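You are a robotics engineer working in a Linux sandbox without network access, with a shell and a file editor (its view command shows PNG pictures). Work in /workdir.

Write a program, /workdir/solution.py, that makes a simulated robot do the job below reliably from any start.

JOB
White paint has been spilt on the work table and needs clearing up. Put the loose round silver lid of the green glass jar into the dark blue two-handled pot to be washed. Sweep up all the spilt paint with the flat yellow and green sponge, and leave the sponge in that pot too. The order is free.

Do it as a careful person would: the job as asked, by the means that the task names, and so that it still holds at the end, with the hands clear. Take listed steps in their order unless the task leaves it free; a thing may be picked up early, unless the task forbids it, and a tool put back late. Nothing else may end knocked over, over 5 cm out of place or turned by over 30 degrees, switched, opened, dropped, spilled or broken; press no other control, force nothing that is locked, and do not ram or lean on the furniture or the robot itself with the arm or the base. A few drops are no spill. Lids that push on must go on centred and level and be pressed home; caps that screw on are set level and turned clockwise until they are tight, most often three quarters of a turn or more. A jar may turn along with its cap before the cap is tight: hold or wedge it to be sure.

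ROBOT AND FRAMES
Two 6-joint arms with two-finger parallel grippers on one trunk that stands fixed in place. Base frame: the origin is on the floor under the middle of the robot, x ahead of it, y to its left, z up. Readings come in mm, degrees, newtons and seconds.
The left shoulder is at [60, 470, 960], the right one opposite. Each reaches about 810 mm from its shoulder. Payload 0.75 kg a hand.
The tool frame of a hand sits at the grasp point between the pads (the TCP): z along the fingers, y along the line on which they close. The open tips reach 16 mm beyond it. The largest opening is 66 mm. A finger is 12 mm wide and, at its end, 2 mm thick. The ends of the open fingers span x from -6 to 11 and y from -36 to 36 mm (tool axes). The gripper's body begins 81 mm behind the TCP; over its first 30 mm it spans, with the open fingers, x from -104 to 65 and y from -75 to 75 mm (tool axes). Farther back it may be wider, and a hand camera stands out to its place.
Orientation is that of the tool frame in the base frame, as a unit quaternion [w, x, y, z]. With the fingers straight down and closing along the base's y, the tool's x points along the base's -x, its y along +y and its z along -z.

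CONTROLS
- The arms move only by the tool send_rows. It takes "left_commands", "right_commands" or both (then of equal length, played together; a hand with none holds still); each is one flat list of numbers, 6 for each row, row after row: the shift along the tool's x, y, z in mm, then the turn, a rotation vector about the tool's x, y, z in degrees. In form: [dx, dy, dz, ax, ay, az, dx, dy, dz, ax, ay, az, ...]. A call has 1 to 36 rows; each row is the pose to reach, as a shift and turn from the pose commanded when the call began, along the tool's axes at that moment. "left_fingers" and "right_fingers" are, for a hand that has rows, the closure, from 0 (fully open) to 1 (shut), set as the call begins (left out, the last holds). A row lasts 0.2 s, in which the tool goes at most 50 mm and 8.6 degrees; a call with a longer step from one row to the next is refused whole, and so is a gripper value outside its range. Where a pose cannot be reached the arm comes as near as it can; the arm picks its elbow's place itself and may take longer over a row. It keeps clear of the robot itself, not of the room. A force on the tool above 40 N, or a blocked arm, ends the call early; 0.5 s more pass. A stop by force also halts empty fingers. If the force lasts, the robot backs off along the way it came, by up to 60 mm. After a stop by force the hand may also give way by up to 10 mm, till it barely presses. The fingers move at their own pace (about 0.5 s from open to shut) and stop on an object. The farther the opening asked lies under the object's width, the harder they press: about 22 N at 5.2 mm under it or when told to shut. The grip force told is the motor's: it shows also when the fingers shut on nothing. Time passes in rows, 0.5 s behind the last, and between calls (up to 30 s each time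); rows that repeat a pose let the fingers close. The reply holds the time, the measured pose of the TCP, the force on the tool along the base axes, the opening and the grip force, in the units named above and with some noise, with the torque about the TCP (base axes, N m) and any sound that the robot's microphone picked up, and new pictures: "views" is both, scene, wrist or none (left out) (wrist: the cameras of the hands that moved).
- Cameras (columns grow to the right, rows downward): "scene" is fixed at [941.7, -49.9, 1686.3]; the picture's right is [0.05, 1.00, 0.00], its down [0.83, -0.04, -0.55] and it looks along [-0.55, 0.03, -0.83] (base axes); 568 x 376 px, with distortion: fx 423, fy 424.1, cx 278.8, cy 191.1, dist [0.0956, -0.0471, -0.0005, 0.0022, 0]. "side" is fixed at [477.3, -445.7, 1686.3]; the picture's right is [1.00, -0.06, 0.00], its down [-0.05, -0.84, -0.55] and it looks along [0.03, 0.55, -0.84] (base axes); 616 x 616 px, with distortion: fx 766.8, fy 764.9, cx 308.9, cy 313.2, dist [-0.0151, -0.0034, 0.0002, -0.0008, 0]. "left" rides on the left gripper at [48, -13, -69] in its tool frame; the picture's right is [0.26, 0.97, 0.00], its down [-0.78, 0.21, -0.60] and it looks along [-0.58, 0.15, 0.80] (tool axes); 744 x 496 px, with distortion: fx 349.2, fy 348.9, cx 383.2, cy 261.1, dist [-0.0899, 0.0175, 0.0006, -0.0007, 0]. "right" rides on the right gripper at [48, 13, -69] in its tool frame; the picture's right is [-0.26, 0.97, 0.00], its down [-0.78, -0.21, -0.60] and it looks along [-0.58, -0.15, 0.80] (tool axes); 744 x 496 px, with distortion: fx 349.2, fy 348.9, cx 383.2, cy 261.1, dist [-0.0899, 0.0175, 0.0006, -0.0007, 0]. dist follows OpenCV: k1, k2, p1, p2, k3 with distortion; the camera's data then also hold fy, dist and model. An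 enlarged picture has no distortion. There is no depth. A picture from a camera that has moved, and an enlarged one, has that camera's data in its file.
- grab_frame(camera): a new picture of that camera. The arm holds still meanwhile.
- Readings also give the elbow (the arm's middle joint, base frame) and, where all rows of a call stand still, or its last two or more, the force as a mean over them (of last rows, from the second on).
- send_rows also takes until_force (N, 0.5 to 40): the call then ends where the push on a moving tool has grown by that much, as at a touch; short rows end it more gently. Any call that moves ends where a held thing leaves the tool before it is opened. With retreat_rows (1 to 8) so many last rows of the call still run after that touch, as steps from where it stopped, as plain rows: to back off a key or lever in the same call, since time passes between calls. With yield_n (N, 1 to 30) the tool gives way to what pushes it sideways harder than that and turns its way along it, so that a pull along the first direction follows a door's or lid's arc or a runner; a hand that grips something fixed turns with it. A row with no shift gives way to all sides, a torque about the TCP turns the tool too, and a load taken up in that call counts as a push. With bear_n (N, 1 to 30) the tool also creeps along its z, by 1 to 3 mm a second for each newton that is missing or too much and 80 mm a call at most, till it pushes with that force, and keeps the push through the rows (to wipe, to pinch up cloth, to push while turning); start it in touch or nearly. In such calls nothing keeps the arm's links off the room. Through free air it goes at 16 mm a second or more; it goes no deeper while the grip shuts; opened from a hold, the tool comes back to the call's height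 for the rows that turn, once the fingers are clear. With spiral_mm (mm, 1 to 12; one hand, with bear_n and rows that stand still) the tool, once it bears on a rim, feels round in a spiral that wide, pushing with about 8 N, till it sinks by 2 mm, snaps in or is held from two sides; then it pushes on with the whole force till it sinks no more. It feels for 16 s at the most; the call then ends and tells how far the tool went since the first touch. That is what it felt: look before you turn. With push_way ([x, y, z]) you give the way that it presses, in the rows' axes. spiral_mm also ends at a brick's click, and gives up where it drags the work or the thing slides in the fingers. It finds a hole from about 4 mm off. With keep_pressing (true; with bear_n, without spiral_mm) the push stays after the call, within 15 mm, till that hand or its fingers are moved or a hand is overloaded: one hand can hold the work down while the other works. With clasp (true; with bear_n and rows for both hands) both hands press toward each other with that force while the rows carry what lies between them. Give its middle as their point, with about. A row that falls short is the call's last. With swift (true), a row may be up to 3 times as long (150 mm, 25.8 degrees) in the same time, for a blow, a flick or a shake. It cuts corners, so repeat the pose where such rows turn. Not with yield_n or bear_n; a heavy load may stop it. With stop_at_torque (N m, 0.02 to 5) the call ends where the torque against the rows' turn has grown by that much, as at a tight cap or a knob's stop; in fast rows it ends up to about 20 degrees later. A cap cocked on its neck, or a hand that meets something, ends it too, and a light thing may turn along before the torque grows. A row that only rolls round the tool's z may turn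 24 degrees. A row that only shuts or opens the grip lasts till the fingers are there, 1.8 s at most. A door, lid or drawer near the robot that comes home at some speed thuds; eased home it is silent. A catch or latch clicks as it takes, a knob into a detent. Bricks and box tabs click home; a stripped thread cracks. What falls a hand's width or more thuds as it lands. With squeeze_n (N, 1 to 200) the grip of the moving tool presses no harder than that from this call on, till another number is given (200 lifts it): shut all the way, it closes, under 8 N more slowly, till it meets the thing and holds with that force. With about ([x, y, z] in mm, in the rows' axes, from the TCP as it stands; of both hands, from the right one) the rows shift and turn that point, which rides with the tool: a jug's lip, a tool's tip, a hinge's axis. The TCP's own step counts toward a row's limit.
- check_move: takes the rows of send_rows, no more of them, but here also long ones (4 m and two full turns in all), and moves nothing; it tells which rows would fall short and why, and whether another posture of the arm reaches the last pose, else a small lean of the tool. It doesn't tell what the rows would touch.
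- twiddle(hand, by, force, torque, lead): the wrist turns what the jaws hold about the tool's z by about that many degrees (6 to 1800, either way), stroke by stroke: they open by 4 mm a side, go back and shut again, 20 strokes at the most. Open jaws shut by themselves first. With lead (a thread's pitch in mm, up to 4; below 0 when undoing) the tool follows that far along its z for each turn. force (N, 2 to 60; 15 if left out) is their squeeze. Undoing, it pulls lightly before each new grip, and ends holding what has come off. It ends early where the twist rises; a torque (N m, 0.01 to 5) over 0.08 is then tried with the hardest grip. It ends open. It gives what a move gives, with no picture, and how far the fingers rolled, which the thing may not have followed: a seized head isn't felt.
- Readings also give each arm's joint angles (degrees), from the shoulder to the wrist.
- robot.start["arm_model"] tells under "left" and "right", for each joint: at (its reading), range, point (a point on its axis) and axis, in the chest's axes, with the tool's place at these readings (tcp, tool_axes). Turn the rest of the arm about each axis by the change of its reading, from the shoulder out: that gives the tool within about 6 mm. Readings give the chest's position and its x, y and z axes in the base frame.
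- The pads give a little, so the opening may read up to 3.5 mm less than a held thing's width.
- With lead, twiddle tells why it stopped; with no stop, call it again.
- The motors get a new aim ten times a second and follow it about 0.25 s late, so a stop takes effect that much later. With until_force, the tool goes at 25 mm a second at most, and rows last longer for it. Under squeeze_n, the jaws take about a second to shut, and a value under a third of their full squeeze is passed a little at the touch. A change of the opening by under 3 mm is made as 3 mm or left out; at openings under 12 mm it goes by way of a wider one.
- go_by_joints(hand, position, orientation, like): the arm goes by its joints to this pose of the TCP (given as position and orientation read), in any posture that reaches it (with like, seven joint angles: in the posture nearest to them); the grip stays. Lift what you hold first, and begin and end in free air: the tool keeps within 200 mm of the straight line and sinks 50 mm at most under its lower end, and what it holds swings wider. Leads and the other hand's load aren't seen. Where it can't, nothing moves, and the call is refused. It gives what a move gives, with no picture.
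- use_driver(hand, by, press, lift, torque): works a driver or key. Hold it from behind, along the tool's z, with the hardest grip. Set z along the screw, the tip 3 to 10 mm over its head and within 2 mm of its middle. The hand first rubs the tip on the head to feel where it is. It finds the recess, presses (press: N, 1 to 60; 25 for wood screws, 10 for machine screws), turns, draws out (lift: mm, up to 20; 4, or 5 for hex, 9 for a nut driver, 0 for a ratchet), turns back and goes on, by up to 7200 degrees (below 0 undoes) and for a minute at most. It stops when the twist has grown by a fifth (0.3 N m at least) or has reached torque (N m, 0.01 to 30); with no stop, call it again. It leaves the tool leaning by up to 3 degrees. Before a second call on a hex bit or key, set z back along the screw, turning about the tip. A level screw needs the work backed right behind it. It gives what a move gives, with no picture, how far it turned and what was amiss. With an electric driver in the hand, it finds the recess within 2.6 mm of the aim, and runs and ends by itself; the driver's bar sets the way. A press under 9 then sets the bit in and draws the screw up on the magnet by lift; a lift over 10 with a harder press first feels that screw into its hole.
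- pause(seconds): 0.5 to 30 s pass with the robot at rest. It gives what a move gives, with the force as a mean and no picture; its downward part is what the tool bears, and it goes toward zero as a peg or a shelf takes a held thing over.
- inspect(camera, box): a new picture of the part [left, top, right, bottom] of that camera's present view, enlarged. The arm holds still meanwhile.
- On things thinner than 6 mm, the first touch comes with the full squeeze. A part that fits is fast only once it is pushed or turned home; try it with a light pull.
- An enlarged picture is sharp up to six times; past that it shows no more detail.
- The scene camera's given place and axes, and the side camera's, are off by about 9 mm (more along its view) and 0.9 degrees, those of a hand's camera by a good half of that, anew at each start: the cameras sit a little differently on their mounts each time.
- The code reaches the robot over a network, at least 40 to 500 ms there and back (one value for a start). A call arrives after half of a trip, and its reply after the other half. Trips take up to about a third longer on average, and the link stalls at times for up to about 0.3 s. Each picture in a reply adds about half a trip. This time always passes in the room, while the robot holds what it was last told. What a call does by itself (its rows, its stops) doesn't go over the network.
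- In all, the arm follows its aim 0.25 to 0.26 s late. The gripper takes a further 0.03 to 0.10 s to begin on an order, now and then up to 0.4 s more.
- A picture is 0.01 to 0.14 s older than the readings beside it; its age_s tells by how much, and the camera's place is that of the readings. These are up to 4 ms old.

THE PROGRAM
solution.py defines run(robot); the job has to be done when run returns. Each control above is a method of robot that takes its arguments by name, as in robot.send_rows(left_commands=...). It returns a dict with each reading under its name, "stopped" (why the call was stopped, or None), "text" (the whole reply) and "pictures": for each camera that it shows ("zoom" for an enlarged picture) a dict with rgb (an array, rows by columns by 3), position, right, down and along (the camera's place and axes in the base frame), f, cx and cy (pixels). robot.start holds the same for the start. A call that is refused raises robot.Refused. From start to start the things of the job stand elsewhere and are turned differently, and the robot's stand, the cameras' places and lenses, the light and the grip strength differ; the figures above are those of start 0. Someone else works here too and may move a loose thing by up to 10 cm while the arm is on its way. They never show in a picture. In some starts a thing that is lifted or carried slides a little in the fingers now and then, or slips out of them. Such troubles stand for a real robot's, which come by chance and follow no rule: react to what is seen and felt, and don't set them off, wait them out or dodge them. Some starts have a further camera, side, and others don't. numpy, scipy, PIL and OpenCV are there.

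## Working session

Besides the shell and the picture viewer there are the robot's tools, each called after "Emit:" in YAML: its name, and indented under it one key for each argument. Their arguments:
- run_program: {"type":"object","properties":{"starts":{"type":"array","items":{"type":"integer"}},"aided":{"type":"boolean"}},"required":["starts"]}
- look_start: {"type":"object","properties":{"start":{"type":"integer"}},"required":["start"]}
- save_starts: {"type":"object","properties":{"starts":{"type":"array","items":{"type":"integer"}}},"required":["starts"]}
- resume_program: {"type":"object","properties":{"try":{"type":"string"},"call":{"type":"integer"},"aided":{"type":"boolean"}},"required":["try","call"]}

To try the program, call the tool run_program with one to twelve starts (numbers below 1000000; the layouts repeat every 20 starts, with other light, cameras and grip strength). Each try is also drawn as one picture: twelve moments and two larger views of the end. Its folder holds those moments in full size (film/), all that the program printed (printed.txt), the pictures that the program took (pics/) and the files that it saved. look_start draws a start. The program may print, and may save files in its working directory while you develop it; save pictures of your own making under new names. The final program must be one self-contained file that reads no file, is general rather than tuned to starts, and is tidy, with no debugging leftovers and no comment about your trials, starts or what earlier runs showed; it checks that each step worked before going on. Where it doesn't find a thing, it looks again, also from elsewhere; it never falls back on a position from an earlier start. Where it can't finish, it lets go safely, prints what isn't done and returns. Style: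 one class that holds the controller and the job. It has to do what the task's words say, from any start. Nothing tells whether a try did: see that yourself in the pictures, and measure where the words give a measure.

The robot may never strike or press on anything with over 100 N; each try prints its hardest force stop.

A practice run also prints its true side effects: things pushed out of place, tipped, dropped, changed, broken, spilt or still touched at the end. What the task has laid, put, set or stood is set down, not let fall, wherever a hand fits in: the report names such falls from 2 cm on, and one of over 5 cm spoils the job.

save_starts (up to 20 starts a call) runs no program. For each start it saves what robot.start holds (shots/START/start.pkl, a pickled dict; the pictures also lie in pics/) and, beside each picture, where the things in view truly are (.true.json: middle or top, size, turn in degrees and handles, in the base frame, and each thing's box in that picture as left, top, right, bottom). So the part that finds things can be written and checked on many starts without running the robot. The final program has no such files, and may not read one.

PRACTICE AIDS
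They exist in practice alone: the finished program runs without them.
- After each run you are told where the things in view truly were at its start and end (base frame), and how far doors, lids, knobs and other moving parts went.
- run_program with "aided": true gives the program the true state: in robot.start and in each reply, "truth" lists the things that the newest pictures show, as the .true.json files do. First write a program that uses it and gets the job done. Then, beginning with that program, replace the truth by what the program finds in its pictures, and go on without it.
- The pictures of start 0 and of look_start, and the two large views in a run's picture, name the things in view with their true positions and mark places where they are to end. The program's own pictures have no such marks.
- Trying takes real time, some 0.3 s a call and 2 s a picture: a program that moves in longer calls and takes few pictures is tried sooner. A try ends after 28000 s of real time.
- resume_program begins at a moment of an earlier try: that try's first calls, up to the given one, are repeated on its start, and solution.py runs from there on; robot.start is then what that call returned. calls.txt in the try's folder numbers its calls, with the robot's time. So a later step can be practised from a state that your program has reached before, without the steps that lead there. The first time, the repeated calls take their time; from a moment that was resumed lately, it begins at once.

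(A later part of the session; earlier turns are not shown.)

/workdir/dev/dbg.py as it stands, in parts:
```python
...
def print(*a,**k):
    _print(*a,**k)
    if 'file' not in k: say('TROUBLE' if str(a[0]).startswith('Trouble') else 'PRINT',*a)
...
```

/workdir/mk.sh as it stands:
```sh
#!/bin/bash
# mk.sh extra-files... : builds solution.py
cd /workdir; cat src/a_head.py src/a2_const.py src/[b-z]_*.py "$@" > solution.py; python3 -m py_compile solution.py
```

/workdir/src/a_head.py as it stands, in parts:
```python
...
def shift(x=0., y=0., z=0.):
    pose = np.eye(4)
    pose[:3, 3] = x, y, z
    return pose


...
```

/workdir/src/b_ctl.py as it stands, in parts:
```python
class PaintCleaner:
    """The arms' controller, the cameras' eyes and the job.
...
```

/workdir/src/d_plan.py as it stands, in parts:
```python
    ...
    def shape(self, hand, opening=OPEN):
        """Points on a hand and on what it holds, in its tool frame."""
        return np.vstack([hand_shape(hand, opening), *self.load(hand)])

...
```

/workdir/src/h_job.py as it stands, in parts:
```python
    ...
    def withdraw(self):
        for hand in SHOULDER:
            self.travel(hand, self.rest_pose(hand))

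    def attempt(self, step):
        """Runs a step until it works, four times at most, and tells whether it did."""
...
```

Emit:
run_program:
  starts: [63,68,100,101,102,103,104,105,106,107,108,109]

```text
start 63: the program ran to its end; ended at 340 s after 115 calls; force stops 0; side effects: none; picture: runs/026_start63/film.png
truly, at the start (base frame, mm): jar lid middle [590.0, 280.0, 867.0], turned 90.0 degrees; enamel dye pot middle [655.0, 120.0, 910.0], turned -180.0 degrees; sponge middle [586.0, -32.0, 876.0]
truly, at the end (base frame, mm): jar lid middle [690.0, 93.0, 871.0], turned 76.0 degrees; enamel dye pot middle [651.0, 123.0, 910.0], turned 179.0 degrees; sponge middle [648.0, 125.0, 906.0]; pigment jar middle [691.0, 316.0, 914.0], turned 164.0 degrees; plywood hang tag middle [800.0, 279.0, 862.0], turned -101.0 degrees; coat button middle [800.0, -270.0, 862.0], turned 56.0 degrees; coat button middle [800.0, -235.0, 862.0], turned 142.0 degrees; coat button middle [835.0, -270.0, 862.0], turned 165.0 degrees; coat button middle [835.0, -235.0, 862.0], turned -48.0 degrees; plywood hang tag middle [850.0, 309.0, 862.0], turned -79.0 degrees; leather fob middle [800.0, -450.0, 863.0], turned 90.0 degrees; badge blank middle [810.0, -120.0, 863.0], turned -90.0 degrees; leather fob middle [845.0, -430.0, 863.0], turned 87.0 degrees; plywood hang tag middle [900.0, 339.0, 862.0], turned -75.0 degrees; leather fob middle [890.0, -410.0, 863.0], turned 101.0 degrees; embossing folder middle [840.0, 520.0, 862.0], turned 90.0 degrees
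truly, parts that move: badge press ram slides from 0 (shut) to 42 (open) mm: -0 at the start, -0 to -0 on the way, -0 at the end
The job is done.

start 68: the program ran to its end; ended at 385 s after 128 calls; force stops 1, the hardest at 40 N; side effects: none; picture: runs/026_start68/film.png
truly, at the start (base frame, mm): jar lid middle [590.0, 230.0, 867.0], turned 90.0 degrees; enamel dye pot middle [639.0, 71.0, 910.0], turned -174.0 degrees; sponge middle [600.0, -90.0, 876.0]
truly, at the end (base frame, mm): jar lid middle [668.0, 28.0, 871.0], turned 63.0 degrees; enamel dye pot middle [635.0, 68.0, 910.0], turned 175.0 degrees; sponge middle [628.0, 67.0, 905.0]; pigment jar middle [624.0, 331.0, 914.0], turned 86.0 degrees; coat button middle [800.0, -285.0, 862.0], turned 142.0 degrees; coat button middle [800.0, -320.0, 862.0], turned 56.0 degrees; plywood hang tag middle [800.0, 229.0, 862.0], turned -101.0 degrees; coat button middle [835.0, -285.0, 862.0], turned -48.0 degrees; coat button middle [835.0, -320.0, 862.0], turned 165.0 degrees; badge blank middle [810.0, -170.0, 863.0], turned -90.0 degrees; plywood hang tag middle [850.0, 259.0, 862.0], turned -79.0 degrees; leather fob middle [800.0, -500.0, 863.0], turned 90.0 degrees; embossing folder middle [840.0, 470.0, 862.0], turned 90.0 degrees; leather fob middle [845.0, -480.0, 863.0], turned 87.0 degrees; plywood hang tag middle [900.0, 289.0, 862.0], turned -75.0 degrees; badge blank middle [840.0, -95.0, 863.0], turned -90.0 degrees
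The job is done.

start 100: the program ran to its end; ended at 431 s after 152 calls; force stops 0; side effects: none; picture: runs/026_start100/film.png
truly, at the start (base frame, mm): jar lid middle [590.0, 180.0, 867.0], turned 90.0 degrees; enamel dye pot middle [611.0, 17.0, 910.0], turned 174.0 degrees; sponge middle [600.0, -140.0, 876.0]
truly, at the end (base frame, mm): jar lid middle [655.0, 40.0, 871.0], turned 91.0 degrees; enamel dye pot middle [612.0, 25.0, 910.0], turned 177.0 degrees; sponge middle [593.0, -8.0, 880.0]; pigment jar middle [714.0, 214.0, 914.0], turned 19.0 degrees; coat button middle [800.0, -335.0, 862.0], turned 142.0 degrees; coat button middle [800.0, -370.0, 862.0], turned 56.0 degrees; badge blank middle [810.0, -220.0, 863.0], turned -90.0 degrees; plywood hang tag middle [800.0, 179.0, 862.0], turned -101.0 degrees; coat button middle [835.0, -335.0, 862.0], turned -48.0 degrees; coat button middle [835.0, -370.0, 862.0], turned 165.0 degrees; plywood hang tag middle [850.0, 209.0, 862.0], turned -79.0 degrees; embossing folder middle [840.0, 420.0, 862.0], turned 90.0 degrees; badge blank middle [840.0, -145.0, 863.0], turned -90.0 degrees; badge blank middle [810.0, -70.0, 863.0], turned -90.0 degrees; plywood hang tag middle [900.0, 239.0, 862.0], turned -75.0 degrees; leather fob middle [800.0, -550.0, 863.0], turned 90.0 degrees
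Trouble: the pot is not where it was.
The job is done.

start 101: the program ran to its end; ended at 353 s after 126 calls; force stops 0; side effects: none; picture: runs/026_start101/film.png
truly, at the start (base frame, mm): jar lid middle [590.0, 230.0, 867.0], turned 90.0 degrees; enamel dye pot middle [655.0, 70.0, 910.0], turned -180.0 degrees; sponge middle [632.0, -85.0, 876.0]
truly, at the end (base frame, mm): jar lid middle [694.0, 41.0, 871.0], turned 74.0 degrees; enamel dye pot middle [654.0, 71.0, 910.0], turned 178.0 degrees; sponge middle [654.0, 75.0, 906.0]; pigment jar middle [757.0, 335.0, 914.0], turned -41.0 degrees; coat button middle [800.0, -285.0, 862.0], turned 142.0 degrees; coat button middle [800.0, -320.0, 862.0], turned 56.0 degrees; plywood hang tag middle [800.0, 229.0, 862.0], turned -101.0 degrees; coat button middle [835.0, -285.0, 862.0], turned -48.0 degrees; coat button middle [835.0, -320.0, 862.0], turned 165.0 degrees; badge blank middle [810.0, -170.0, 863.0], turned -90.0 degrees; plywood hang tag middle [850.0, 259.0, 862.0], turned -79.0 degrees; leather fob middle [800.0, -500.0, 863.0], turned 90.0 degrees; embossing folder middle [840.0, 470.0, 862.0], turned 90.0 degrees; leather fob middle [845.0, -480.0, 863.0], turned 87.0 degrees; plywood hang tag middle [900.0, 289.0, 862.0], turned -75.0 degrees; badge blank middle [840.0, -95.0, 863.0], turned -90.0 degrees
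truly, parts that move: badge press ram slides from 0 (shut) to 42 (open) mm: -0 at the start, -0 to -0 on the way, -0 at the end
The job is done.

start 102: the program ran to its end; ended at 400 s after 134 calls; force stops 0; side effects: none; picture: runs/026_start102/film.png
truly, at the start (base frame, mm): jar lid middle [590.0, 230.0, 867.0], turned 90.0 degrees; enamel dye pot middle [643.0, 54.0, 910.0], turned 1.0 degrees; sponge middle [600.0, -90.0, 876.0]
truly, at the end (base frame, mm): jar lid middle [685.0, 65.0, 871.0], turned 85.0 degrees; enamel dye pot middle [640.0, 55.0, 910.0], turned 1.0 degrees; sponge middle [640.0, 35.0, 896.0]; pigment jar middle [687.0, 413.0, 914.0], turned -90.0 degrees; coat button middle [800.0, -285.0, 862.0], turned 142.0 degrees; coat button middle [800.0, -320.0, 862.0], turned 56.0 degrees; plywood hang tag middle [800.0, 229.0, 862.0], turned -101.0 degrees; coat button middle [835.0, -285.0, 862.0], turned -48.0 degrees; coat button middle [835.0, -320.0, 862.0], turned 165.0 degrees; badge blank middle [810.0, -170.0, 863.0], turned -90.0 degrees; plywood hang tag middle [850.0, 259.0, 862.0], turned -79.0 degrees; leather fob middle [800.0, -500.0, 863.0], turned 90.0 degrees; embossing folder middle [840.0, 470.0, 862.0], turned 90.0 degrees; plywood hang tag middle [900.0, 289.0, 862.0], turned -75.0 degrees; leather fob middle [845.0, -480.0, 863.0], turned 87.0 degrees; badge blank middle [840.0, -95.0, 863.0], turned -90.0 degrees
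truly, parts that move: hole punch ram slides from 0 (shut) to 42 (open) mm: -0 at the start, -0 to -0 on the way, -0 at the end; hole punch lever turns from 0 (shut) to 43 (open) degrees: -0 at the start, -0 to -0 on the way, -0 at the end
The job is done.

start 103: the program ran to its end; ended at 315 s after 116 calls; force stops 0; side effects: none; picture: runs/026_start103/film.png
truly, at the start (base frame, mm): jar lid middle [590.0, 280.0, 867.0], turned 90.0 degrees; enamel dye pot middle [655.0, 120.0, 910.0], turned -180.0 degrees; sponge middle [586.0, -32.0, 876.0]
truly, at the end (base frame, mm): jar lid middle [695.0, 85.0, 871.0], turned 66.0 degrees; enamel dye pot middle [650.0, 118.0, 910.0], turned 177.0 degrees; sponge middle [644.0, 119.0, 904.0]; pigment jar middle [691.0, 316.0, 914.0], turned 164.0 degrees; plywood hang tag middle [800.0, 279.0, 862.0], turned -101.0 degrees; coat button middle [800.0, -270.0, 862.0], turned 56.0 degrees; coat button middle [800.0, -235.0, 862.0], turned 142.0 degrees; coat button middle [835.0, -270.0, 862.0], turned 165.0 degrees; coat button middle [835.0, -235.0, 862.0], turned -48.0 degrees; plywood hang tag middle [850.0, 309.0, 862.0], turned -79.0 degrees; leather fob middle [800.0, -450.0, 863.0], turned 90.0 degrees; badge blank middle [810.0, -120.0, 863.0], turned -90.0 degrees; leather fob middle [845.0, -430.0, 863.0], turned 87.0 degrees; plywood hang tag middle [900.0, 339.0, 862.0], turned -75.0 degrees; leather fob middle [890.0, -410.0, 863.0], turned 101.0 degrees; embossing folder middle [840.0, 520.0, 862.0], turned 90.0 degrees
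truly, parts that move: badge press ram slides from 0 (shut) to 42 (open) mm: -0 at the start, -0 to -0 on the way, -0 at the end
The job is done.

start 104: the program ran to its end; ended at 352 s after 138 calls; force stops 0; side effects: none; picture: runs/026_start104/film.png
truly, at the start (base frame, mm): jar lid middle [590.0, 230.0, 867.0], turned 90.0 degrees; enamel dye pot middle [636.0, 70.0, 910.0], turned 2.0 degrees; sponge middle [600.0, -90.0, 876.0]
truly, at the end (base frame, mm): jar lid middle [702.0, 70.0, 871.0], turned 69.0 degrees; enamel dye pot middle [659.0, 68.0, 910.0], turned -5.0 degrees; sponge middle [653.0, 47.0, 896.0]; pigment jar middle [740.0, 355.0, 914.0], turned 76.0 degrees; coat button middle [800.0, -285.0, 862.0], turned 142.0 degrees; coat button middle [800.0, -320.0, 862.0], turned 56.0 degrees; plywood hang tag middle [800.0, 229.0, 862.0], turned -101.0 degrees; coat button middle [835.0, -285.0, 862.0], turned -48.0 degrees; coat button middle [835.0, -320.0, 862.0], turned 165.0 degrees; badge blank middle [810.0, -170.0, 863.0], turned -90.0 degrees; plywood hang tag middle [850.0, 259.0, 862.0], turned -79.0 degrees; leather fob middle [800.0, -500.0, 863.0], turned 90.0 degrees; plywood hang tag middle [900.0, 289.0, 862.0], turned -75.0 degrees; leather fob middle [845.0, -480.0, 863.0], turned 87.0 degrees; badge blank middle [840.0, -95.0, 863.0], turned -90.0 degrees; leather fob middle [890.0, -460.0, 863.0], turned 101.0 degrees
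truly, parts that move: hole punch ram slides from 0 (shut) to 42 (open) mm: -0 at the start, -0 to -0 on the way, -0 at the end; hole punch lever turns from 0 (shut) to 43 (open) degrees: -0 at the start, -0 to -0 on the way, -0 at the end
Trouble: the pot is not where it was.
The job is done.

start 105: the program ran to its end; ended at 353 s after 127 calls; force stops 0; side effects: none; picture: runs/026_start105/film.png
truly, at the start (base frame, mm): jar lid middle [590.0, 230.0, 867.0], turned 90.0 degrees; enamel dye pot middle [655.0, 70.0, 910.0], turned -180.0 degrees; sponge middle [600.0, -90.0, 876.0]
truly, at the end (base frame, mm): jar lid middle [694.0, 71.0, 871.0], turned 71.0 degrees; enamel dye pot middle [651.0, 74.0, 910.0], turned 176.0 degrees; sponge middle [641.0, 50.0, 896.0]; coat button middle [800.0, -285.0, 862.0], turned 142.0 degrees; coat button middle [800.0, -320.0, 862.0], turned 56.0 degrees; plywood hang tag middle [800.0, 229.0, 862.0], turned -101.0 degrees; coat button middle [835.0, -285.0, 862.0], turned -48.0 degrees; coat button middle [835.0, -320.0, 862.0], turned 165.0 degrees; badge blank middle [810.0, -170.0, 863.0], turned -90.0 degrees; plywood hang tag middle [850.0, 259.0, 862.0], turned -79.0 degrees; leather fob middle [800.0, -500.0, 863.0], turned 90.0 degrees; embossing folder middle [840.0, 470.0, 862.0], turned 90.0 degrees; leather fob middle [845.0, -480.0, 863.0], turned 87.0 degrees; plywood hang tag middle [900.0, 289.0, 862.0], turned -75.0 degrees; badge blank middle [840.0, -95.0, 863.0], turned -90.0 degrees; leather fob middle [890.0, -460.0, 863.0], turned 101.0 degrees
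truly, parts that move: hole punch ram slides from 0 (shut) to 42 (open) mm: -0 at the start, -0 to -0 on the way, -0 at the end; hole punch lever turns from 0 (shut) to 43 (open) degrees: -0 at the start, -0 to -0 on the way, -0 at the end
The job is done.

start 106: the program ran to its end; ended at 351 s after 127 calls; force stops 0; side effects: none; picture: runs/026_start106/film.png
truly, at the start (base frame, mm): jar lid middle [590.0, 230.0, 867.0], turned 90.0 degrees; enamel dye pot middle [655.0, 70.0, 910.0], turned -180.0 degrees; sponge middle [638.0, -85.0, 876.0]
truly, at the end (base frame, mm): jar lid middle [704.0, 79.0, 871.0], turned 70.0 degrees; enamel dye pot middle [652.0, 74.0, 910.0], turned 178.0 degrees; sponge middle [653.0, 58.0, 897.0]; pigment jar middle [604.0, 450.0, 914.0], turned -80.0 degrees; coat button middle [800.0, -285.0, 862.0], turned 142.0 degrees; coat button middle [800.0, -320.0, 862.0], turned 56.0 degrees; plywood hang tag middle [800.0, 229.0, 862.0], turned -101.0 degrees; coat button middle [835.0, -285.0, 862.0], turned -48.0 degrees; coat button middle [835.0, -320.0, 862.0], turned 165.0 degrees; badge blank middle [810.0, -170.0, 863.0], turned -90.0 degrees; plywood hang tag middle [850.0, 259.0, 862.0], turned -79.0 degrees; leather fob middle [800.0, -500.0, 863.0], turned 90.0 degrees; embossing folder middle [840.0, 470.0, 862.0], turned 90.0 degrees; plywood hang tag middle [900.0, 289.0, 862.0], turned -75.0 degrees; leather fob middle [845.0, -480.0, 863.0], turned 87.0 degrees; badge blank middle [840.0, -95.0, 863.0], turned -90.0 degrees
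truly, parts that move: hole punch ram slides from 0 (shut) to 42 (open) mm: -0 at the start, -0 to -0 on the way, -0 at the end; hole punch lever turns from 0 (shut) to 43 (open) degrees: -0 at the start, -0 to -0 on the way, -0 at the end; badge press ram slides from 0 (shut) to 42 (open) mm: -0 at the start, -0 to -0 on the way, -0 at the end
The job is done.

start 107: the program ran to its end; ended at 358 s after 131 calls; force stops 0; side effects: none; picture: runs/026_start107/film.png
truly, at the start (base frame, mm): jar lid middle [590.0, 230.0, 867.0], turned 90.0 degrees; enamel dye pot middle [682.0, 67.0, 910.0], turned -178.0 degrees; sponge middle [600.0, -90.0, 876.0]
truly, at the end (base frame, mm): jar lid middle [697.0, 19.0, 871.0], turned 87.0 degrees; enamel dye pot middle [677.0, 70.0, 910.0], turned 178.0 degrees; sponge middle [687.0, 78.0, 896.0]; pigment jar middle [693.0, 395.0, 914.0], turned 125.0 degrees; coat button middle [800.0, -285.0, 862.0], turned 142.0 degrees; coat button middle [800.0, -320.0, 862.0], turned 56.0 degrees; plywood hang tag middle [800.0, 229.0, 862.0], turned -101.0 degrees; coat button middle [835.0, -285.0, 862.0], turned -48.0 degrees; coat button middle [835.0, -320.0, 862.0], turned 165.0 degrees; badge blank middle [810.0, -170.0, 863.0], turned -90.0 degrees; plywood hang tag middle [850.0, 259.0, 862.0], turned -79.0 degrees; leather fob middle [800.0, -500.0, 863.0], turned 90.0 degrees; embossing folder middle [840.0, 470.0, 862.0], turned 90.0 degrees; plywood hang tag middle [900.0, 289.0, 862.0], turned -75.0 degrees; leather fob middle [845.0, -480.0, 863.0], turned 87.0 degrees; badge blank middle [840.0, -95.0, 863.0], turned -90.0 degrees
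The job is done.

start 108: the program ran to its end; ended at 338 s after 130 calls; force stops 0; side effects: none; picture: runs/026_start108/film.png
truly, at the start (base frame, mm): jar lid middle [590.0, 230.0, 867.0], turned 90.0 degrees; enamel dye pot middle [639.0, 71.0, 910.0], turned -174.0 degrees; sponge middle [600.0, -90.0, 876.0]
truly, at the end (base frame, mm): jar lid middle [680.0, 63.0, 871.0], turned 51.0 degrees; enamel dye pot middle [632.0, 69.0, 910.0], turned 178.0 degrees; sponge middle [623.0, 52.0, 896.0]; pigment jar middle [624.0, 331.0, 914.0], turned 86.0 degrees; coat button middle [800.0, -285.0, 862.0], turned 142.0 degrees; coat button middle [800.0, -320.0, 862.0], turned 56.0 degrees; plywood hang tag middle [800.0, 229.0, 862.0], turned -101.0 degrees; coat button middle [835.0, -285.0, 862.0], turned -48.0 degrees; coat button middle [835.0, -320.0, 862.0], turned 165.0 degrees; badge blank middle [810.0, -170.0, 863.0], turned -90.0 degrees; plywood hang tag middle [850.0, 259.0, 862.0], turned -79.0 degrees; leather fob middle [800.0, -500.0, 863.0], turned 90.0 degrees; embossing folder middle [840.0, 470.0, 862.0], turned 90.0 degrees; leather fob middle [845.0, -480.0, 863.0], turned 87.0 degrees; plywood hang tag middle [900.0, 289.0, 862.0], turned -75.0 degrees; badge blank middle [840.0, -95.0, 863.0], turned -90.0 degrees
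truly, parts that move: hole punch ram slides from 0 (shut) to 42 (open) mm: -0 at the start, -0 to -0 on the way, -0 at the end; hole punch lever turns from 0 (shut) to 43 (open) degrees: -0 at the start, -0 to -0 on the way, -0 at the end
The job is done.

start 109: the program ran to its end; ended at 365 s after 133 calls; force stops 0; side effects: none; picture: runs/026_start109/film.png
truly, at the start (base frame, mm): jar lid middle [590.0, 230.0, 867.0], turned 90.0 degrees; enamel dye pot middle [655.0, 70.0, 910.0], turned -180.0 degrees; sponge middle [642.0, -82.0, 876.0]
truly, at the end (base frame, mm): jar lid middle [693.0, 81.0, 871.0], turned 73.0 degrees; enamel dye pot middle [652.0, 75.0, 910.0], turned 178.0 degrees; sponge middle [648.0, 56.0, 896.0]; pigment jar middle [717.0, 352.0, 914.0], turned -158.0 degrees; coat button middle [800.0, -285.0, 862.0], turned 142.0 degrees; coat button middle [800.0, -320.0, 862.0], turned 56.0 degrees; plywood hang tag middle [800.0, 229.0, 862.0], turned -101.0 degrees; coat button middle [835.0, -285.0, 862.0], turned -48.0 degrees; coat button middle [835.0, -320.0, 862.0], turned 165.0 degrees; badge blank middle [810.0, -170.0, 863.0], turned -90.0 degrees; plywood hang tag middle [850.0, 259.0, 862.0], turned -79.0 degrees; leather fob middle [800.0, -500.0, 863.0], turned 90.0 degrees; embossing folder middle [840.0, 470.0, 862.0], turned 90.0 degrees; leather fob middle [845.0, -480.0, 863.0], turned 87.0 degrees; plywood hang tag middle [900.0, 289.0, 862.0], turned -75.0 degrees; badge blank middle [840.0, -95.0, 863.0], turned -90.0 degrees
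truly, parts that move: hole punch ram slides from 0 (shut) to 42 (open) mm: -0 at the start, -0 to -0 on the way, -0 at the end; hole punch lever turns from 0 (shut) to 43 (open) degrees: -0 at the start, -0 to -0 on the way, -0 at the end; badge press ram slides from 0 (shut) to 42 (open) mm: -0 at the start, -0 to -0 on the way, -0 at the end
The job is done.
```

```bash
cd /workdir && ls runs/026_start100 runs/026_start100/film | head -70; for s in 63 68 100 101 102 103 104 105 106 107 108 109; do echo "== $s"; grep -E '^(release|drops|TROUBLE)' runs/026_start$s/dbg.txt | tr '\n' ';' | cut -c1-420; echo; done
```

```text
runs/026_start100:
calls.txt
dbg.txt
film
film.png
log.pkl
pics
printed.txt
solution.py
v00.jpg
v01.jpg
v02.jpg
v03.jpg
v04.jpg
v05.jpg
v06.jpg
v07.jpg
v08.jpg
v09.jpg
v10.jpg
v11.jpg
v12.jpg
v13.jpg
v14.jpg
v15.jpg
v16.jpg
v17.jpg
v18.jpg
v19.jpg
v20.jpg
v21.jpg
v22.jpg
v23.jpg
v24.jpg
v25.jpg
v26.jpg
v27.jpg
v28.jpg
v29.jpg
v30.jpg
v31.jpg
v32.jpg
v33.jpg
v34.jpg
v35.jpg
v36.jpg
v37.jpg
v38.jpg
v39.jpg
v40.jpg
v41.jpg
v42.jpg
v43.jpg

runs/026_start100/film:
00_0s.png
01_22s.png
02_42s.png
03_67s.png
04_93s.png
05_121s.png
06_148s.png
07_189s.png
08_237s.png
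09_300s.png
10_355s.png
11_431s.png
== 63
release lid [647.6  94.9 873.5] 865.0 reach 572 D 648;drops 35 [ 574. -192.] [ 640. -114.];drops 0 [ 574. -214.] [ 640. -114.];drops 0 [ 574. -214.] [ 640. -114.];release sponge [622.6 117.8 915.6] 880.0000003867484 reach 533 D 648;

== 68
release lid [626.8  46.1 873.9] 865.0 reach 583 D 658;drops 50 [ 578. -224.] [ 642. -140.];drops 0 [ 566. -224.] [ 642. -140.];drops 0 [ 566. -224.] [ 642. -140.];release sponge [599.3  81.1 915.8] 880.0 reach 528 D 648;

== 100
TROUBLE Trouble: the pot is not where it was.;release lid [634.2 105.2 881.3] 865.5512164910942 reach 572 D 651;drops 87 [ 578. -278.] [ 642. -196.];drops 8 [ 572. -278.] [ 642. -196.];drops 0 [ 572. -278.] [ 642. -196.];drops 0 [ 572. -278.] [ 642. -196.];release sponge [608.5  95.  904.8] 865.0 reach 560 D 645;

== 101
release lid [631.1  48.4 874.5] 865.0 reach 586 D 660;drops 51 [ 574. -230.] [ 640. -146.];drops 0 [ 574. -252.] [ 640. -146.];drops 0 [ 574. -252.] [ 640. -146.];release sponge [612.5 116.5 915.5] 880.0 reach 517 D 639;

== 102
release lid [635.3  89.2 881.3] 865.0 reach 572 D 657;drops 41 [ 582. -242.] [ 648. -162.];drops 0 [ 562. -268.] [ 648. -162.];drops 0 [ 562. -268.] [ 648. -162.];release sponge [599.4  84.1 905.6] 865.0 reach 571 D 643;

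== 103
release lid [645.3  92.6 873.5] 865.0 reach 573 D 647;drops 37 [ 576. -192.] [ 640. -116.];drops 0 [ 574. -212.] [ 640. -116.];drops 0 [ 574. -212.] [ 640. -116.];release sponge [620.7 117.1 915.6] 880.0 reach 533 D 647;

== 104
TROUBLE Trouble: the pot is not where it was.;release lid [635.3  84.1 881.6] 865.0 reach 572 D 659;drops 77 [ 574. -220.] [ 638. -134.];drops 0 [ 574. -230.] [ 638. -134.];drops 0 [ 574. -230.] [ 638. -134.];release sponge [599.2  73.1 905. ] 865.0 reach 556 D 646;

== 105
release lid [634.9  76.7 884.3] 867.3390810891905 reach 572 D 659;drops 65 [ 586. -232.] [ 652. -152.];drops 0 [ 570. -238.] [ 652. -152.];drops 0 [ 570. -238.] [ 652. -152.];release sponge [588.   77.7 905.6] 865.0 reach 555 D 641;

== 106
release lid [634.3  80.9 884.2] 867.0664501606861 reach 572 D 658;drops 78 [ 576. -224.] [ 642. -140.];drops 0 [ 560. -224.] [ 642. -140.];drops 0 [ 560. -224.] [ 642. -140.];release sponge [597.7  79.4 904.9] 865.0 reach 565 D 644;

== 107
release lid [612.4  33.4 883.4] 866.2910264805009 reach 573 D 661;drops 92 [ 590. -242.] [ 658. -162.];drops 0 [ 566. -256.] [ 658. -162.];drops 0 [ 566. -256.] [ 658. -162.];release sponge [614.5 109.2 906.3] 865.0 reach 563 D 642;

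== 108
release lid [640.2  79.2 883.2] 865.3811207511958 reach 572 D 663;drops 66 [ 578. -224.] [ 642. -140.];drops 0 [ 562. -224.] [ 642. -140.];drops 0 [ 562. -224.] [ 642. -140.];release sponge [593.2  71.  905.6] 865.0 reach 564 D 647;

== 109
release lid [631.1  78.2 881.6] 865.265151624477 reach 572 D 661;drops 56 [ 580. -230.] [ 644. -146.];drops 0 [ 554. -258.] [ 644. -146.];drops 0 [ 554. -258.] [ 644. -146.];release sponge [597.   91.9 905.7] 865.0053851959033 reach 539 D 635;
```

View /workdir/runs/026_start100/film.png

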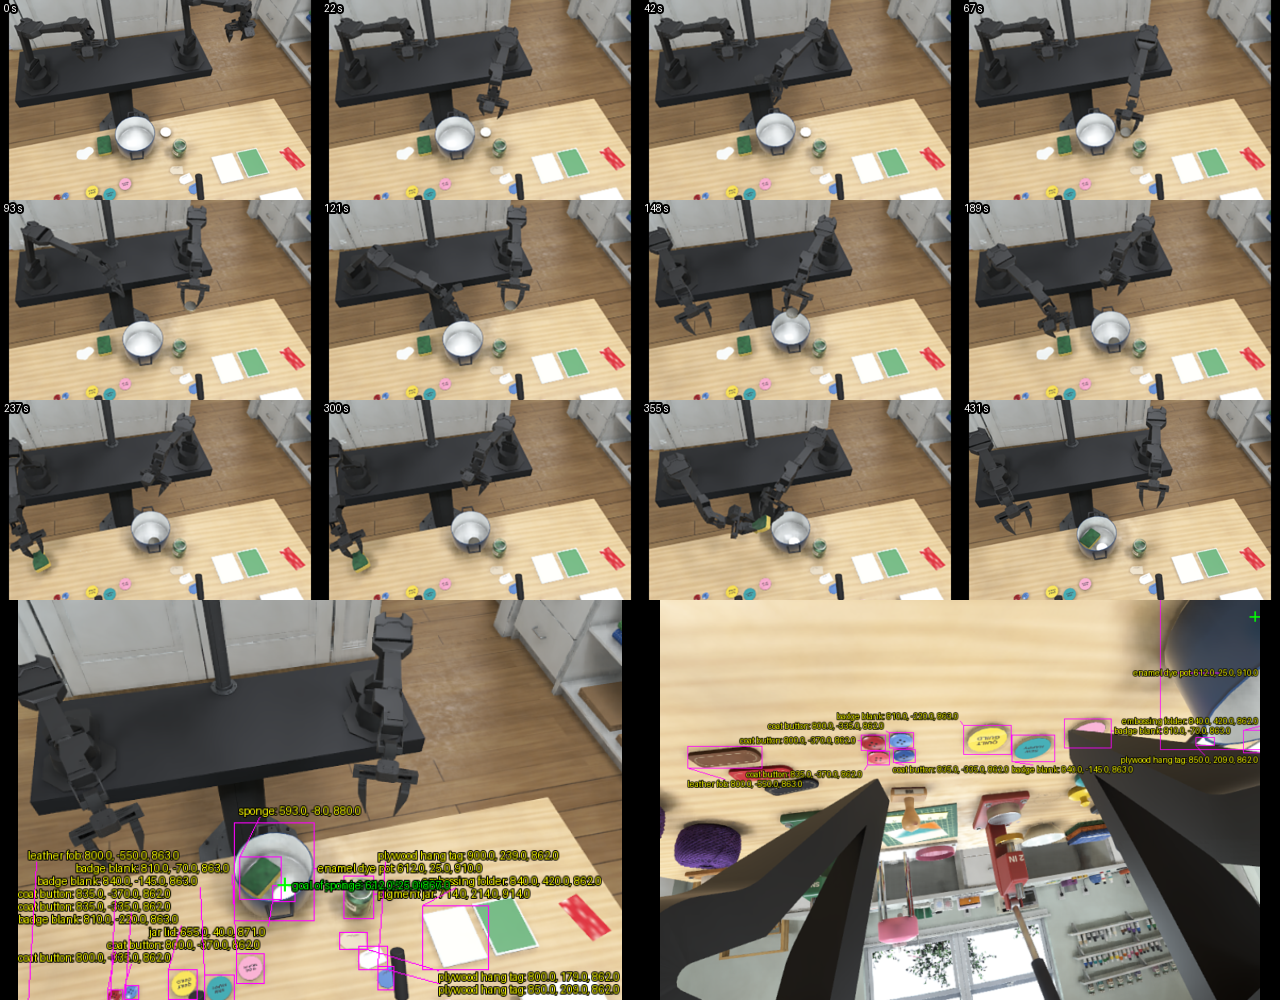

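```bash
cd /workdir && for s in 100 104; do echo == $s; grep -E '^(way|TROUBLE)' runs/026_start$s/dbg.txt; grep -B6 -A12 TROUBLE runs/026_start$s/dbg.txt | cut -c1-170; done; cat mont.py; cat > dev/ends.py <<'E'
# montage of the last zoom (wiped area) and the last pot view of each try
import sys,glob,pickle,cv2,numpy as np
ims=[]
for r in sorted(glob.glob('/workdir/runs/%s_*'%sys.argv[1])):
    zs=sorted(glob.glob(r+'/pics/*zoom*.png')); f=sorted(glob.glob(r+'/film/*.png'))[-1]
    z=cv2.resize(cv2.imread(zs[-1]),(280,200),interpolation=cv2.INTER_AREA) if zs else np.zeros((200,280,3),'uint8')
    e=cv2.imread(f); h,w=e.shape[:2]; e=cv2.resize(e[int(h*.4):,int(w*.1):int(w*.75)],(300,200),interpolation=cv2.INTER_AREA)
    im=np.hstack([z,e]); cv2.putText(im,r.split('start')[-1],(4,18),0,.6,(0,0,255),2); ims.append(im)
while len(ims)%3: ims.append(ims[0]*0)
cv2.imwrite('/workdir/view/ends.png',np.vstack([np.hstack(ims[i:i+3]) for i in range(0,len(ims),3)]))
E
python3 dev/ends.py 026
```

```text
== 100
way slide [609.8  26.8] [590.   31.8]
way slide [590.5  33.7] [590.   96.8]
TROUBLE Trouble: the pot is not where it was.
way slide [640.1  48.5] [590.   99.4]
way slide [593.3 107.1] [609.8  26.8]
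   79 r to [ 456.  -25. 1063.   49.   30.    0.] e [-0.5  0.3 -3.1] 0.5 Fz -5.9 w 65.9 0.2
      match [588.  28.] 0 0.71
      fit v09 [586.8  24.4 960.    0.    0.    0. ] d [-1.2 -3.6  0. ] bias [-2.4 -0.7 -0.3] q 0.86
   83 r send 34 w 33.9 0.0
   87 r to [426.  14. 982. 108.  23. -44.] e [-0.4 -0.8 -0.2] 0.4 Fz -0.7 w 33.9 0.1
      fit v10 [586.5  29.4 960.    0.    0.   -2. ] d [-0.3  5.   0. ] bias [0.1 1.1 1.7] q 0.54
TROUBLE Trouble: the pot is not where it was.
   90 r send 59 w 59.0 0.0
   93 r to [ 399.   -8. 1012.  109.   22.  -44.] e [ 0.1 -1.6 -2.1] 0.4 Fz -5.6 w 59.0 0.1
   95 r send 66 w 65.9 0.0
  100 r to [ 453.  -32. 1065.   49.   28.   -0.] e [-0.7 -1.6 13.3] 1.4 Fz -2.2 w 65.9 0.1
      match [640.  50.] 0 0.87
      fit v11 [641.   49.9 960.    0.    0.    0. ] d [ 1.  -0.1  0. ] bias [-1.5 -1.  -0.3] q 0.93
  104 r to [ 462.  -53. 1102.   47.   34.   -0.] e [-0.2  0.4 -0.1] 0.5 Fz 8.2 w 65.9 0.1
      match [640.  46.] 0 0.91
      fit v12 [640.1  48.5 960.    0.    0.    0. ] d [0.1 2.5 0. ] bias [-2.1 -0.4 -0.1] q 0.86
way slide [640.1  48.5] [590.   99.4]
  109 r to [ 495.  -17. 1055.   47.   36.    0.] e [ 0.5 -0.8 -3.1] 0.4 Fz -5.0 w 65.9 0.1
      match [642.  50.] 0 0.88
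== 104
way slide [633.7  72.4] [590.   82.4]
TROUBLE Trouble: the pot is not where it was.
way slide [663.8  74.4] [590.   82.4]
way slide [589.7  75.2] [590.  102.4]
way slide [583.4  91.2] [663.8  74.4]
   13 l to [566. 253. 998. -24.   8.  -0.] e [2.6 0.2 0.3] 0.3 Fz -7.7 w 66.0 0.0
      fit v03 [588.1 231.6 875.    0.    0.    0. ] d [-1.9 -0.4  0. ] bias [-5.5  1.9  0.2] q 1.00
way slide [633.7  72.4] [590.   82.4]
   17 l send 34 w 34.0 0.0
   21 l to [489.  76. 996. -93.  10.  15.] e [-0.2 -0.5  0.8] 0.6 Fz -1.8 w 34.0 0.2
      fit v04 [635.3  74.8 960.    0.    0.    0. ] d [1.6 2.5 0. ] bias [-5.6  1.8  0.3] q 0.26
TROUBLE Trouble: the pot is not where it was.
   24 l send 59 w 59.0 0.0
   26 l send 66 w 66.0 0.1
   27 r send 66 w 66.0 0.0
   29 r send 66 w 66.0 0.0
   33 l to [ 495.  119. 1072.  -40.   22.    0.] e [ 1.3 -3.6 -6.7] 0.7 Fz -7.0 w 66.0 0.1
      match [656.  74.] 0 0.96
      fit v05 [663.8  74.4 960.    0.    0.    0. ] d [7.8 0.4 0. ] bias [-3.9  2.7 -0.6] q 0.92
      match [734.  70.] 0 0.00
   38 l to [ 553.  291. 1069.  -21.   12.    0.] e [-0.3  0.   0.2] 0.8 Fz -10.6 w 66.0 0.1
      match [744. 356.] 0 0.72
   41 l to [564. 258. 997. -24.  10.   0.] e [ 0.1  0.8 -0.8] 0.4 Fz 2.0 w 66.0 0.1
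      fit v07 [589.1 231.8 875.    0.    0.    0. ] d [-0.9 -2.2  0. ] bias [-6.4  1.9 -0.5] q 1.00
import sys, cv2, numpy as np
def mont(files, out, cols=4, w=None, labels=None):
    ims=[cv2.imread(f) if isinstance(f,str) else f for f in files]
    if w: ims=[cv2.resize(i,(w,int(i.shape[0]*w/i.shape[1])),interpolation=cv2.INTER_AREA if w<i.shape[1] else cv2.INTER_CUBIC) for i in ims]
    H=max(i.shape[0] for i in ims); W=max(i.shape[1] for i in ims)
    rows=(len(ims)+cols-1)//cols
    M=np.zeros((rows*H,cols*W,3),np.uint8)
    for k,i in enumerate(ims):
        r,c=divmod(k,cols); M[r*H:r*H+i.shape[0],c*W:c*W+i.shape[1]]=i
        if labels: cv2.putText(M,str(labels[k]),(c*W+4,r*H+18),cv2.FONT_HERSHEY_SIMPLEX,0.6,(0,0,255),2)
    cv2.imwrite(out,M)
if __name__=='__main__':
    mont(sys.argv[4:],sys.argv[1],int(sys.argv[2]),int(sys.argv[3]) or None,labels=[f.split('/')[-1] for f in sys.argv[4:]])
```

View /workdir/view/ends.png

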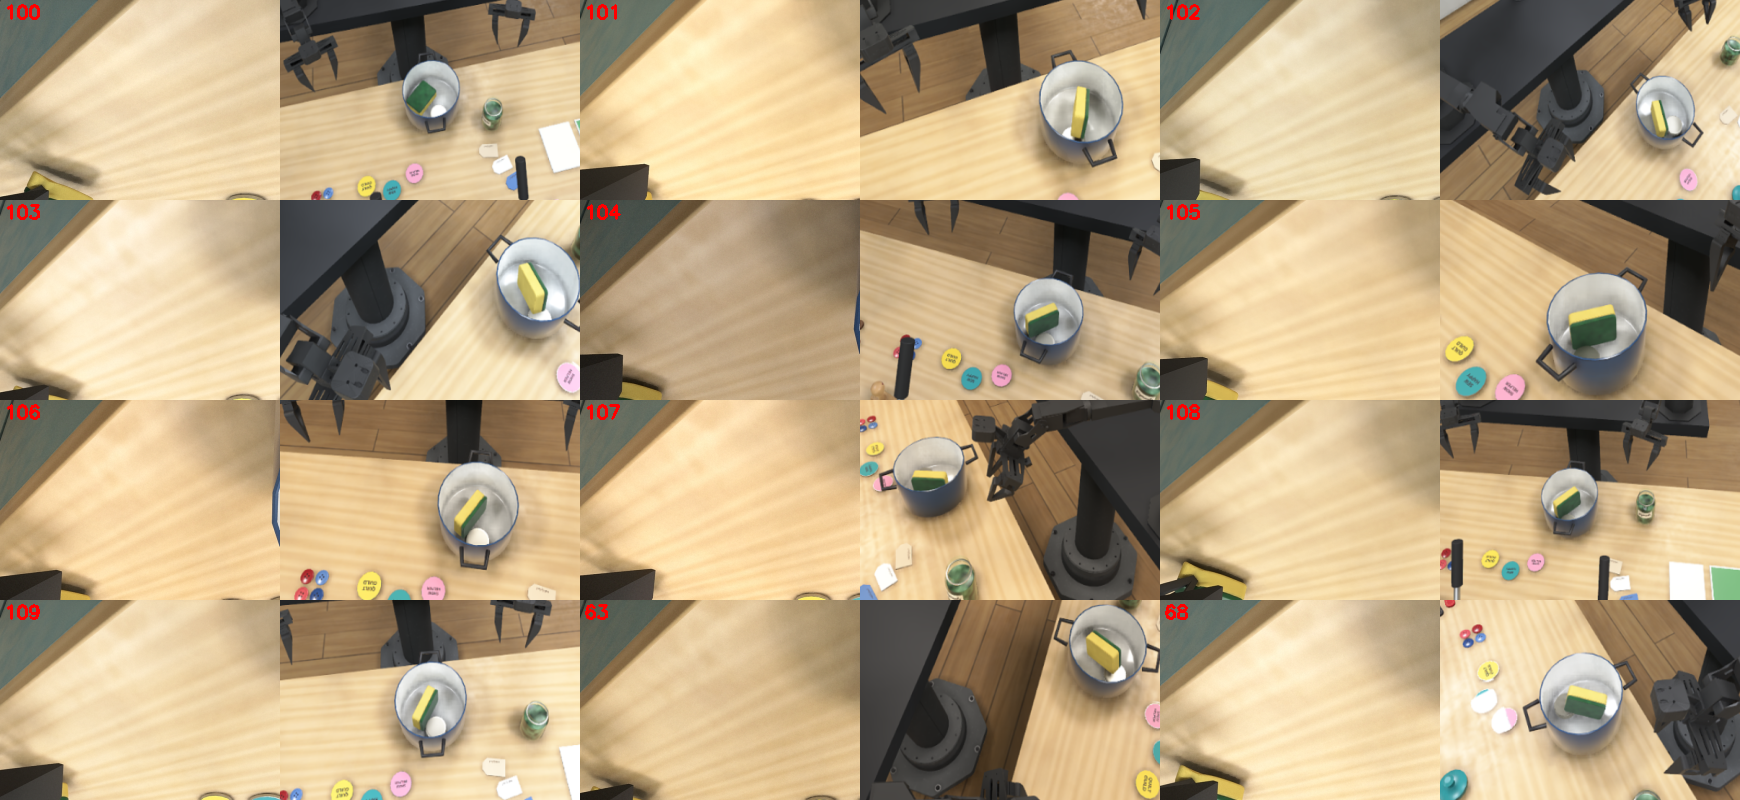

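```bash
cd /workdir && tail -25 runs/026_start100/calls.txt | cut -c1-120; tail -32 runs/026_start100/dbg.txt | cut -c1-140; printf 'def run(robot):\n    robot.pause(seconds=0.5)\n' > solution.py
```

```text
128 358.9 s send_rows
129 361.9 s send_rows
130 366.1 s send_rows
131 373.1 s send_rows
132 374.0 s send_rows
133 382.8 s send_rows
134 384.9 s send_rows
135 386.7 s send_rows
136 390.3 s send_rows
137 392.1 s send_rows
138 395.2 s send_rows
139 396.1 s send_rows
140 398.9 s send_rows
141 403.1 s send_rows
142 404.1 s send_rows
143 407.2 s send_rows
144 408.9 s send_rows
145 413.1 s send_rows
146 414.9 s send_rows
147 417.4 s send_rows
148 419.2 s send_rows
149 423.6 s send_rows
150 424.6 s send_rows
151 428.9 s send_rows
152 430.9 s send_rows
  355 l to [ 581.   -7. 1047. -152.  -28.   55.] e [0.5 0.7 2. ] 0.3 Fz -4.4 w 65.9 0.1
  357 l send 10 w 11.5 12.6
  359 r send 66 w 65.9 0.1
  362 r to [ 576. -141. 1047.   78.   69.   -1.] e [ 0.1 -1.3 -0. ] 0.2 Fz -1.2 w 65.9 0.0
  366 r to [ 575. -300. 1053.   20.   35.   -0.] e [ 0.1 -1.1  0.7] 0.3 Fz -6.3 w 65.9 0.1
  373 l to [ 560.  130. 1050.  -34.   40.    0.] e [0.2 1.  2.8] 0.5 Fz 1.8 w 11.5 11.7
      fit v40 [592.7 104.6 960.    0.    0.   -4. ] d [-0.6 -2.6  0. ] bias [ 1.5  2.1 -0.5] q 0.93
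release sponge [608.5  95.  904.8] 865.0 reach 560 D 645
  383 l to [580. 106. 951. -34.  29.  -0.] e [-0.7  0.8 -0.6] 0.4 Fz -1.9 w 11.5 12.6
  385 l to [580. 106. 936. -34.  28.  -0.] e [ 0.9 -2.2  2.1] 0.5 Fz 3.1 w 11.5 12.4
  387 l send 50 w 50.6 0.0
  390 l to [ 574.  111. 1060.  -34.   39.   -0.] e [0.4 1.4 1.7] 0.3 Fz -4.7 w 50.6 0.1
  392 l send 66 w 65.9 0.0
  395 l to [ 474.  140. 1076.  -40.   16.    0.] e [-0.2  0.4  0.2] 0.4 Fz -7.8 w 65.9 0.1
      match [590. 106.] 0 0.72
      fit v41 [593.3 107.1 960.    0.    0.    0. ] d [3.3 1.1 0. ] bias [ 0.2  1.6 -1.6] q 0.80
way slide [593.3 107.1] [609.8  26.8]
  399 l send 34 w 33.9 0.1
  403 l to [445. 118. 995. -96.   5.  20.] e [-0.5  0.6  2. ] 0.4 Fz 3.1 w 33.9 0.0
      fit v42 [594.9 110.8 960.    0.    0.   -4. ] d [1.6 3.7 0. ] bias [ 0.3  2.6 -2.4] q 0.67
  407 l to [460. 113. 953. -96.   5.  20.] e [-0.3 -0.6 -1.3] 0.4 Fz 5.3 w 33.9 0.1
  409 l send 0 w 9.6 27.7
  413 l to [477.  33. 952. -96.   4.  20.] e [2.9 3.3 0.1] 1.0 Fz -2.1 w 9.4 28.2
  415 l send 34 w 34.6 0.0
  417 l to [462.  38. 998. -95.   5.  20.] e [-0.1 -0.6 -0.1] 0.5 Fz -2.4 w 34.6 0.0
  419 l send 66 w 65.9 0.0
  424 l to [ 479.   75. 1068.  -45.   26.    0.] e [-1.   1.  -0.6] 0.3 Fz 9.3 w 65.9 0.0
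      match [614.  36.] 0 0.80
      fit v43 [612.4  34.9 960.    0.    0.    0. ] d [-1.6 -1.1  0. ] bias [-0.2  1.4 -2.7] q 0.75
  429 l to [ 575.  300. 1053.  -20.   35.    0.] e [-2.3  0.3  2.6] 0.7 Fz 5.6 w 65.9 0.0
  431 r to [ 575. -300. 1053.   20.   35.   -0.] e [-0.4  0.2  1.1] 0.3 Fz 0.4 w 65.9 0.0
PRINT The job is done.
```

Emit:
resume_program:
  try: "026_start100"
  call: 139

```text
start 100: the program ran to its end; ended at 398 s after 1 calls; force stops 0; side effects: dye pot was pushed out of place; picture: runs/027_start100/film.png
truly, at the start (base frame, mm): jar lid middle [590.0, 180.0, 867.0], turned 90.0 degrees; enamel dye pot middle [611.0, 17.0, 910.0], turned 174.0 degrees; sponge middle [600.0, -140.0, 876.0]
truly, at the end (base frame, mm): jar lid middle [643.0, 111.0, 871.0], turned 90.0 degrees; enamel dye pot middle [595.0, 98.0, 910.0], turned 176.0 degrees; sponge middle [578.0, 65.0, 880.0]; coat button middle [800.0, -335.0, 862.0], turned 142.0 degrees; coat button middle [800.0, -370.0, 862.0], turned 56.0 degrees; pigment jar middle [714.0, 214.0, 914.0], turned 19.0 degrees; badge blank middle [810.0, -220.0, 863.0], turned -90.0 degrees; coat button middle [835.0, -335.0, 862.0], turned -48.0 degrees; coat button middle [835.0, -370.0, 862.0], turned 165.0 degrees; badge blank middle [840.0, -145.0, 863.0], turned -90.0 degrees; badge blank middle [810.0, -70.0, 863.0], turned -90.0 degrees; leather fob middle [800.0, -550.0, 863.0], turned 90.0 degrees; plywood hang tag middle [800.0, 179.0, 862.0], turned -101.0 degrees; leather fob middle [845.0, -530.0, 863.0], turned 87.0 degrees; rubber stamp middle [950.0, -340.0, 899.0], turned -100.0 degrees; leather fob middle [890.0, -510.0, 863.0], turned 101.0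 degrees
```

```bash
cd /workdir && ls dev; cat > dev/res_pot.py <<'E'

def run(robot):
    st=dict(robot.start); pics={}
    for cam in ('left','right','scene'): pics[cam]=robot.grab_frame(camera=cam)['pictures'][cam]
    st['pictures']=pics
    class R:
        start=st
        def __getattr__(s,k): return getattr(robot,k)
    c=PaintCleaner(R()); c.jar=shift(714,214,926)
    c.attempt(c.find_pot); c.pot_home=np.array(GOAL); c.attempt(c.put_pot_back); c.withdraw(); print(c.pot[:2,3])
E
echo "GOAL=(617.,80.)" > /tmp/g.py; ./mk.sh dev/res_pot.py /tmp/g.py
```

```text
a2.py
a3.py
a4.py
a5.py
data.py
dbg.py
e1.py
e10.py
e11.py
e2.py
e3.py
e4.py
e5.py
e6.py
e7.py
e8.py
e9.py
ed.py
ends.py
fault.py
fing.py
kin.py
lib0.py
lib1.py
lib2.py
mk_lidset.py
mk_set.py
off.py
off2.py
opt.py
opt2.py
opt3.py
opt4.py
pick.py
plot.py
pv.py
sp.py
sp2.py
t1.py
t2.py
t3.py
t4.py
t_all.py
t_in.py
t_in2.py
t_in3.py
t_in4.py
t_lay.py
t_lid.py
t_lid2.py
t_lid3.py
t_moved.py
t_paint.py
t_rel.py
t_rim.py
t_rim2.py
t_rim3.py
t_rim4.py
t_slip.py
t_wood.py
tmp1.py
vis0.py
x1.py
x2.py
```

Emit:
resume_program:
  try: "026_start100"
  call: 139

```text
start 100: the program ran to its end; ended at 434 s after 19 calls; force stops 0; side effects: dye pot was pushed out of place; picture: runs/028_start100/film.png
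truly, at the start (base frame, mm): jar lid middle [590.0, 180.0, 867.0], turned 90.0 degrees; enamel dye pot middle [611.0, 17.0, 910.0], turned 174.0 degrees; sponge middle [600.0, -140.0, 876.0]
truly, at the end (base frame, mm): jar lid middle [661.0, 83.0, 871.0], turned 89.0 degrees; enamel dye pot middle [615.0, 71.0, 910.0], turned 174.0 degrees; sponge middle [596.0, 38.0, 880.0]; pigment jar middle [714.0, 214.0, 914.0], turned 19.0 degrees; coat button middle [800.0, -335.0, 862.0], turned 142.0 degrees; coat button middle [800.0, -370.0, 862.0], turned 56.0 degrees; badge blank middle [810.0, -220.0, 863.0], turned -90.0 degrees; plywood hang tag middle [800.0, 179.0, 862.0], turned -101.0 degrees; coat button middle [835.0, -335.0, 862.0], turned -48.0 degrees; coat button middle [835.0, -370.0, 862.0], turned 165.0 degrees; plywood hang tag middle [850.0, 209.0, 862.0], turned -79.0 degrees; embossing folder middle [840.0, 420.0, 862.0], turned 90.0 degrees; badge blank middle [840.0, -145.0, 863.0], turned -90.0 degrees; badge blank middle [810.0, -70.0, 863.0], turned -90.0 degrees; plywood hang tag middle [900.0, 239.0, 862.0], turned -75.0 degrees; leather fob middle [800.0, -550.0, 863.0], turned 90.0 degrees
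[614.54470086  80.64485635]
```

```bash
cd /workdir && echo "GOAL=(592.,14.)" > /tmp/g.py; ./mk.sh dev/res_pot.py /tmp/g.py; tail -12 solution.py
```

```text
    PaintCleaner(robot).do_job()

def run(robot):
    st=dict(robot.start); pics={}
    for cam in ('left','right','scene'): pics[cam]=robot.grab_frame(camera=cam)['pictures'][cam]
    st['pictures']=pics
    class R:
        start=st
        def __getattr__(s,k): return getattr(robot,k)
    c=PaintCleaner(R()); c.jar=shift(714,214,926)
    c.attempt(c.find_pot); c.pot_home=np.array(GOAL); c.attempt(c.put_pot_back); c.withdraw(); print(c.pot[:2,3])
GOAL=(592.,14.)
```

Emit:
resume_program:
  try: "026_start100"
  call: 139

```text
start 100: the program ran to its end; ended at 437 s after 19 calls; force stops 0; side effects: none; picture: runs/029_start100/film.png
truly, at the start (base frame, mm): jar lid middle [590.0, 180.0, 867.0], turned 90.0 degrees; enamel dye pot middle [611.0, 17.0, 910.0], turned 174.0 degrees; sponge middle [600.0, -140.0, 876.0]
truly, at the end (base frame, mm): jar lid middle [638.0, 34.0, 871.0], turned 93.0 degrees; enamel dye pot middle [593.0, 18.0, 910.0], turned 179.0 degrees; sponge middle [576.0, -16.0, 880.0]; pigment jar middle [714.0, 214.0, 914.0], turned 19.0 degrees; coat button middle [800.0, -335.0, 862.0], turned 142.0 degrees; coat button middle [800.0, -370.0, 862.0], turned 56.0 degrees; badge blank middle [810.0, -220.0, 863.0], turned -90.0 degrees; plywood hang tag middle [800.0, 179.0, 862.0], turned -101.0 degrees; coat button middle [835.0, -335.0, 862.0], turned -48.0 degrees; coat button middle [835.0, -370.0, 862.0], turned 165.0 degrees; plywood hang tag middle [850.0, 209.0, 862.0], turned -79.0 degrees; embossing folder middle [840.0, 420.0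, 862.0], turned 90.0 degrees; badge blank middle [840.0, -145.0, 863.0], turned -90.0 degrees; badge blank middle [810.0, -70.0, 863.0], turned -90.0 degrees; plywood hang tag middle [900.0, 239.0, 862.0], turned -75.0 degrees; leather fob middle [800.0, -550.0, 863.0], turned 90.0 degrees
[592.25915253  27.83656441]
```

```bash
cd /workdir && ./mk.sh dev/dbg.py && tail -3 solution.py | cut -c1-80
```

```text
def run(robot):
    try: _run2(robot)
    except Exception as e: print('EXC',repr(e),[(f.name,f.lineno) for f in _tb.e
```

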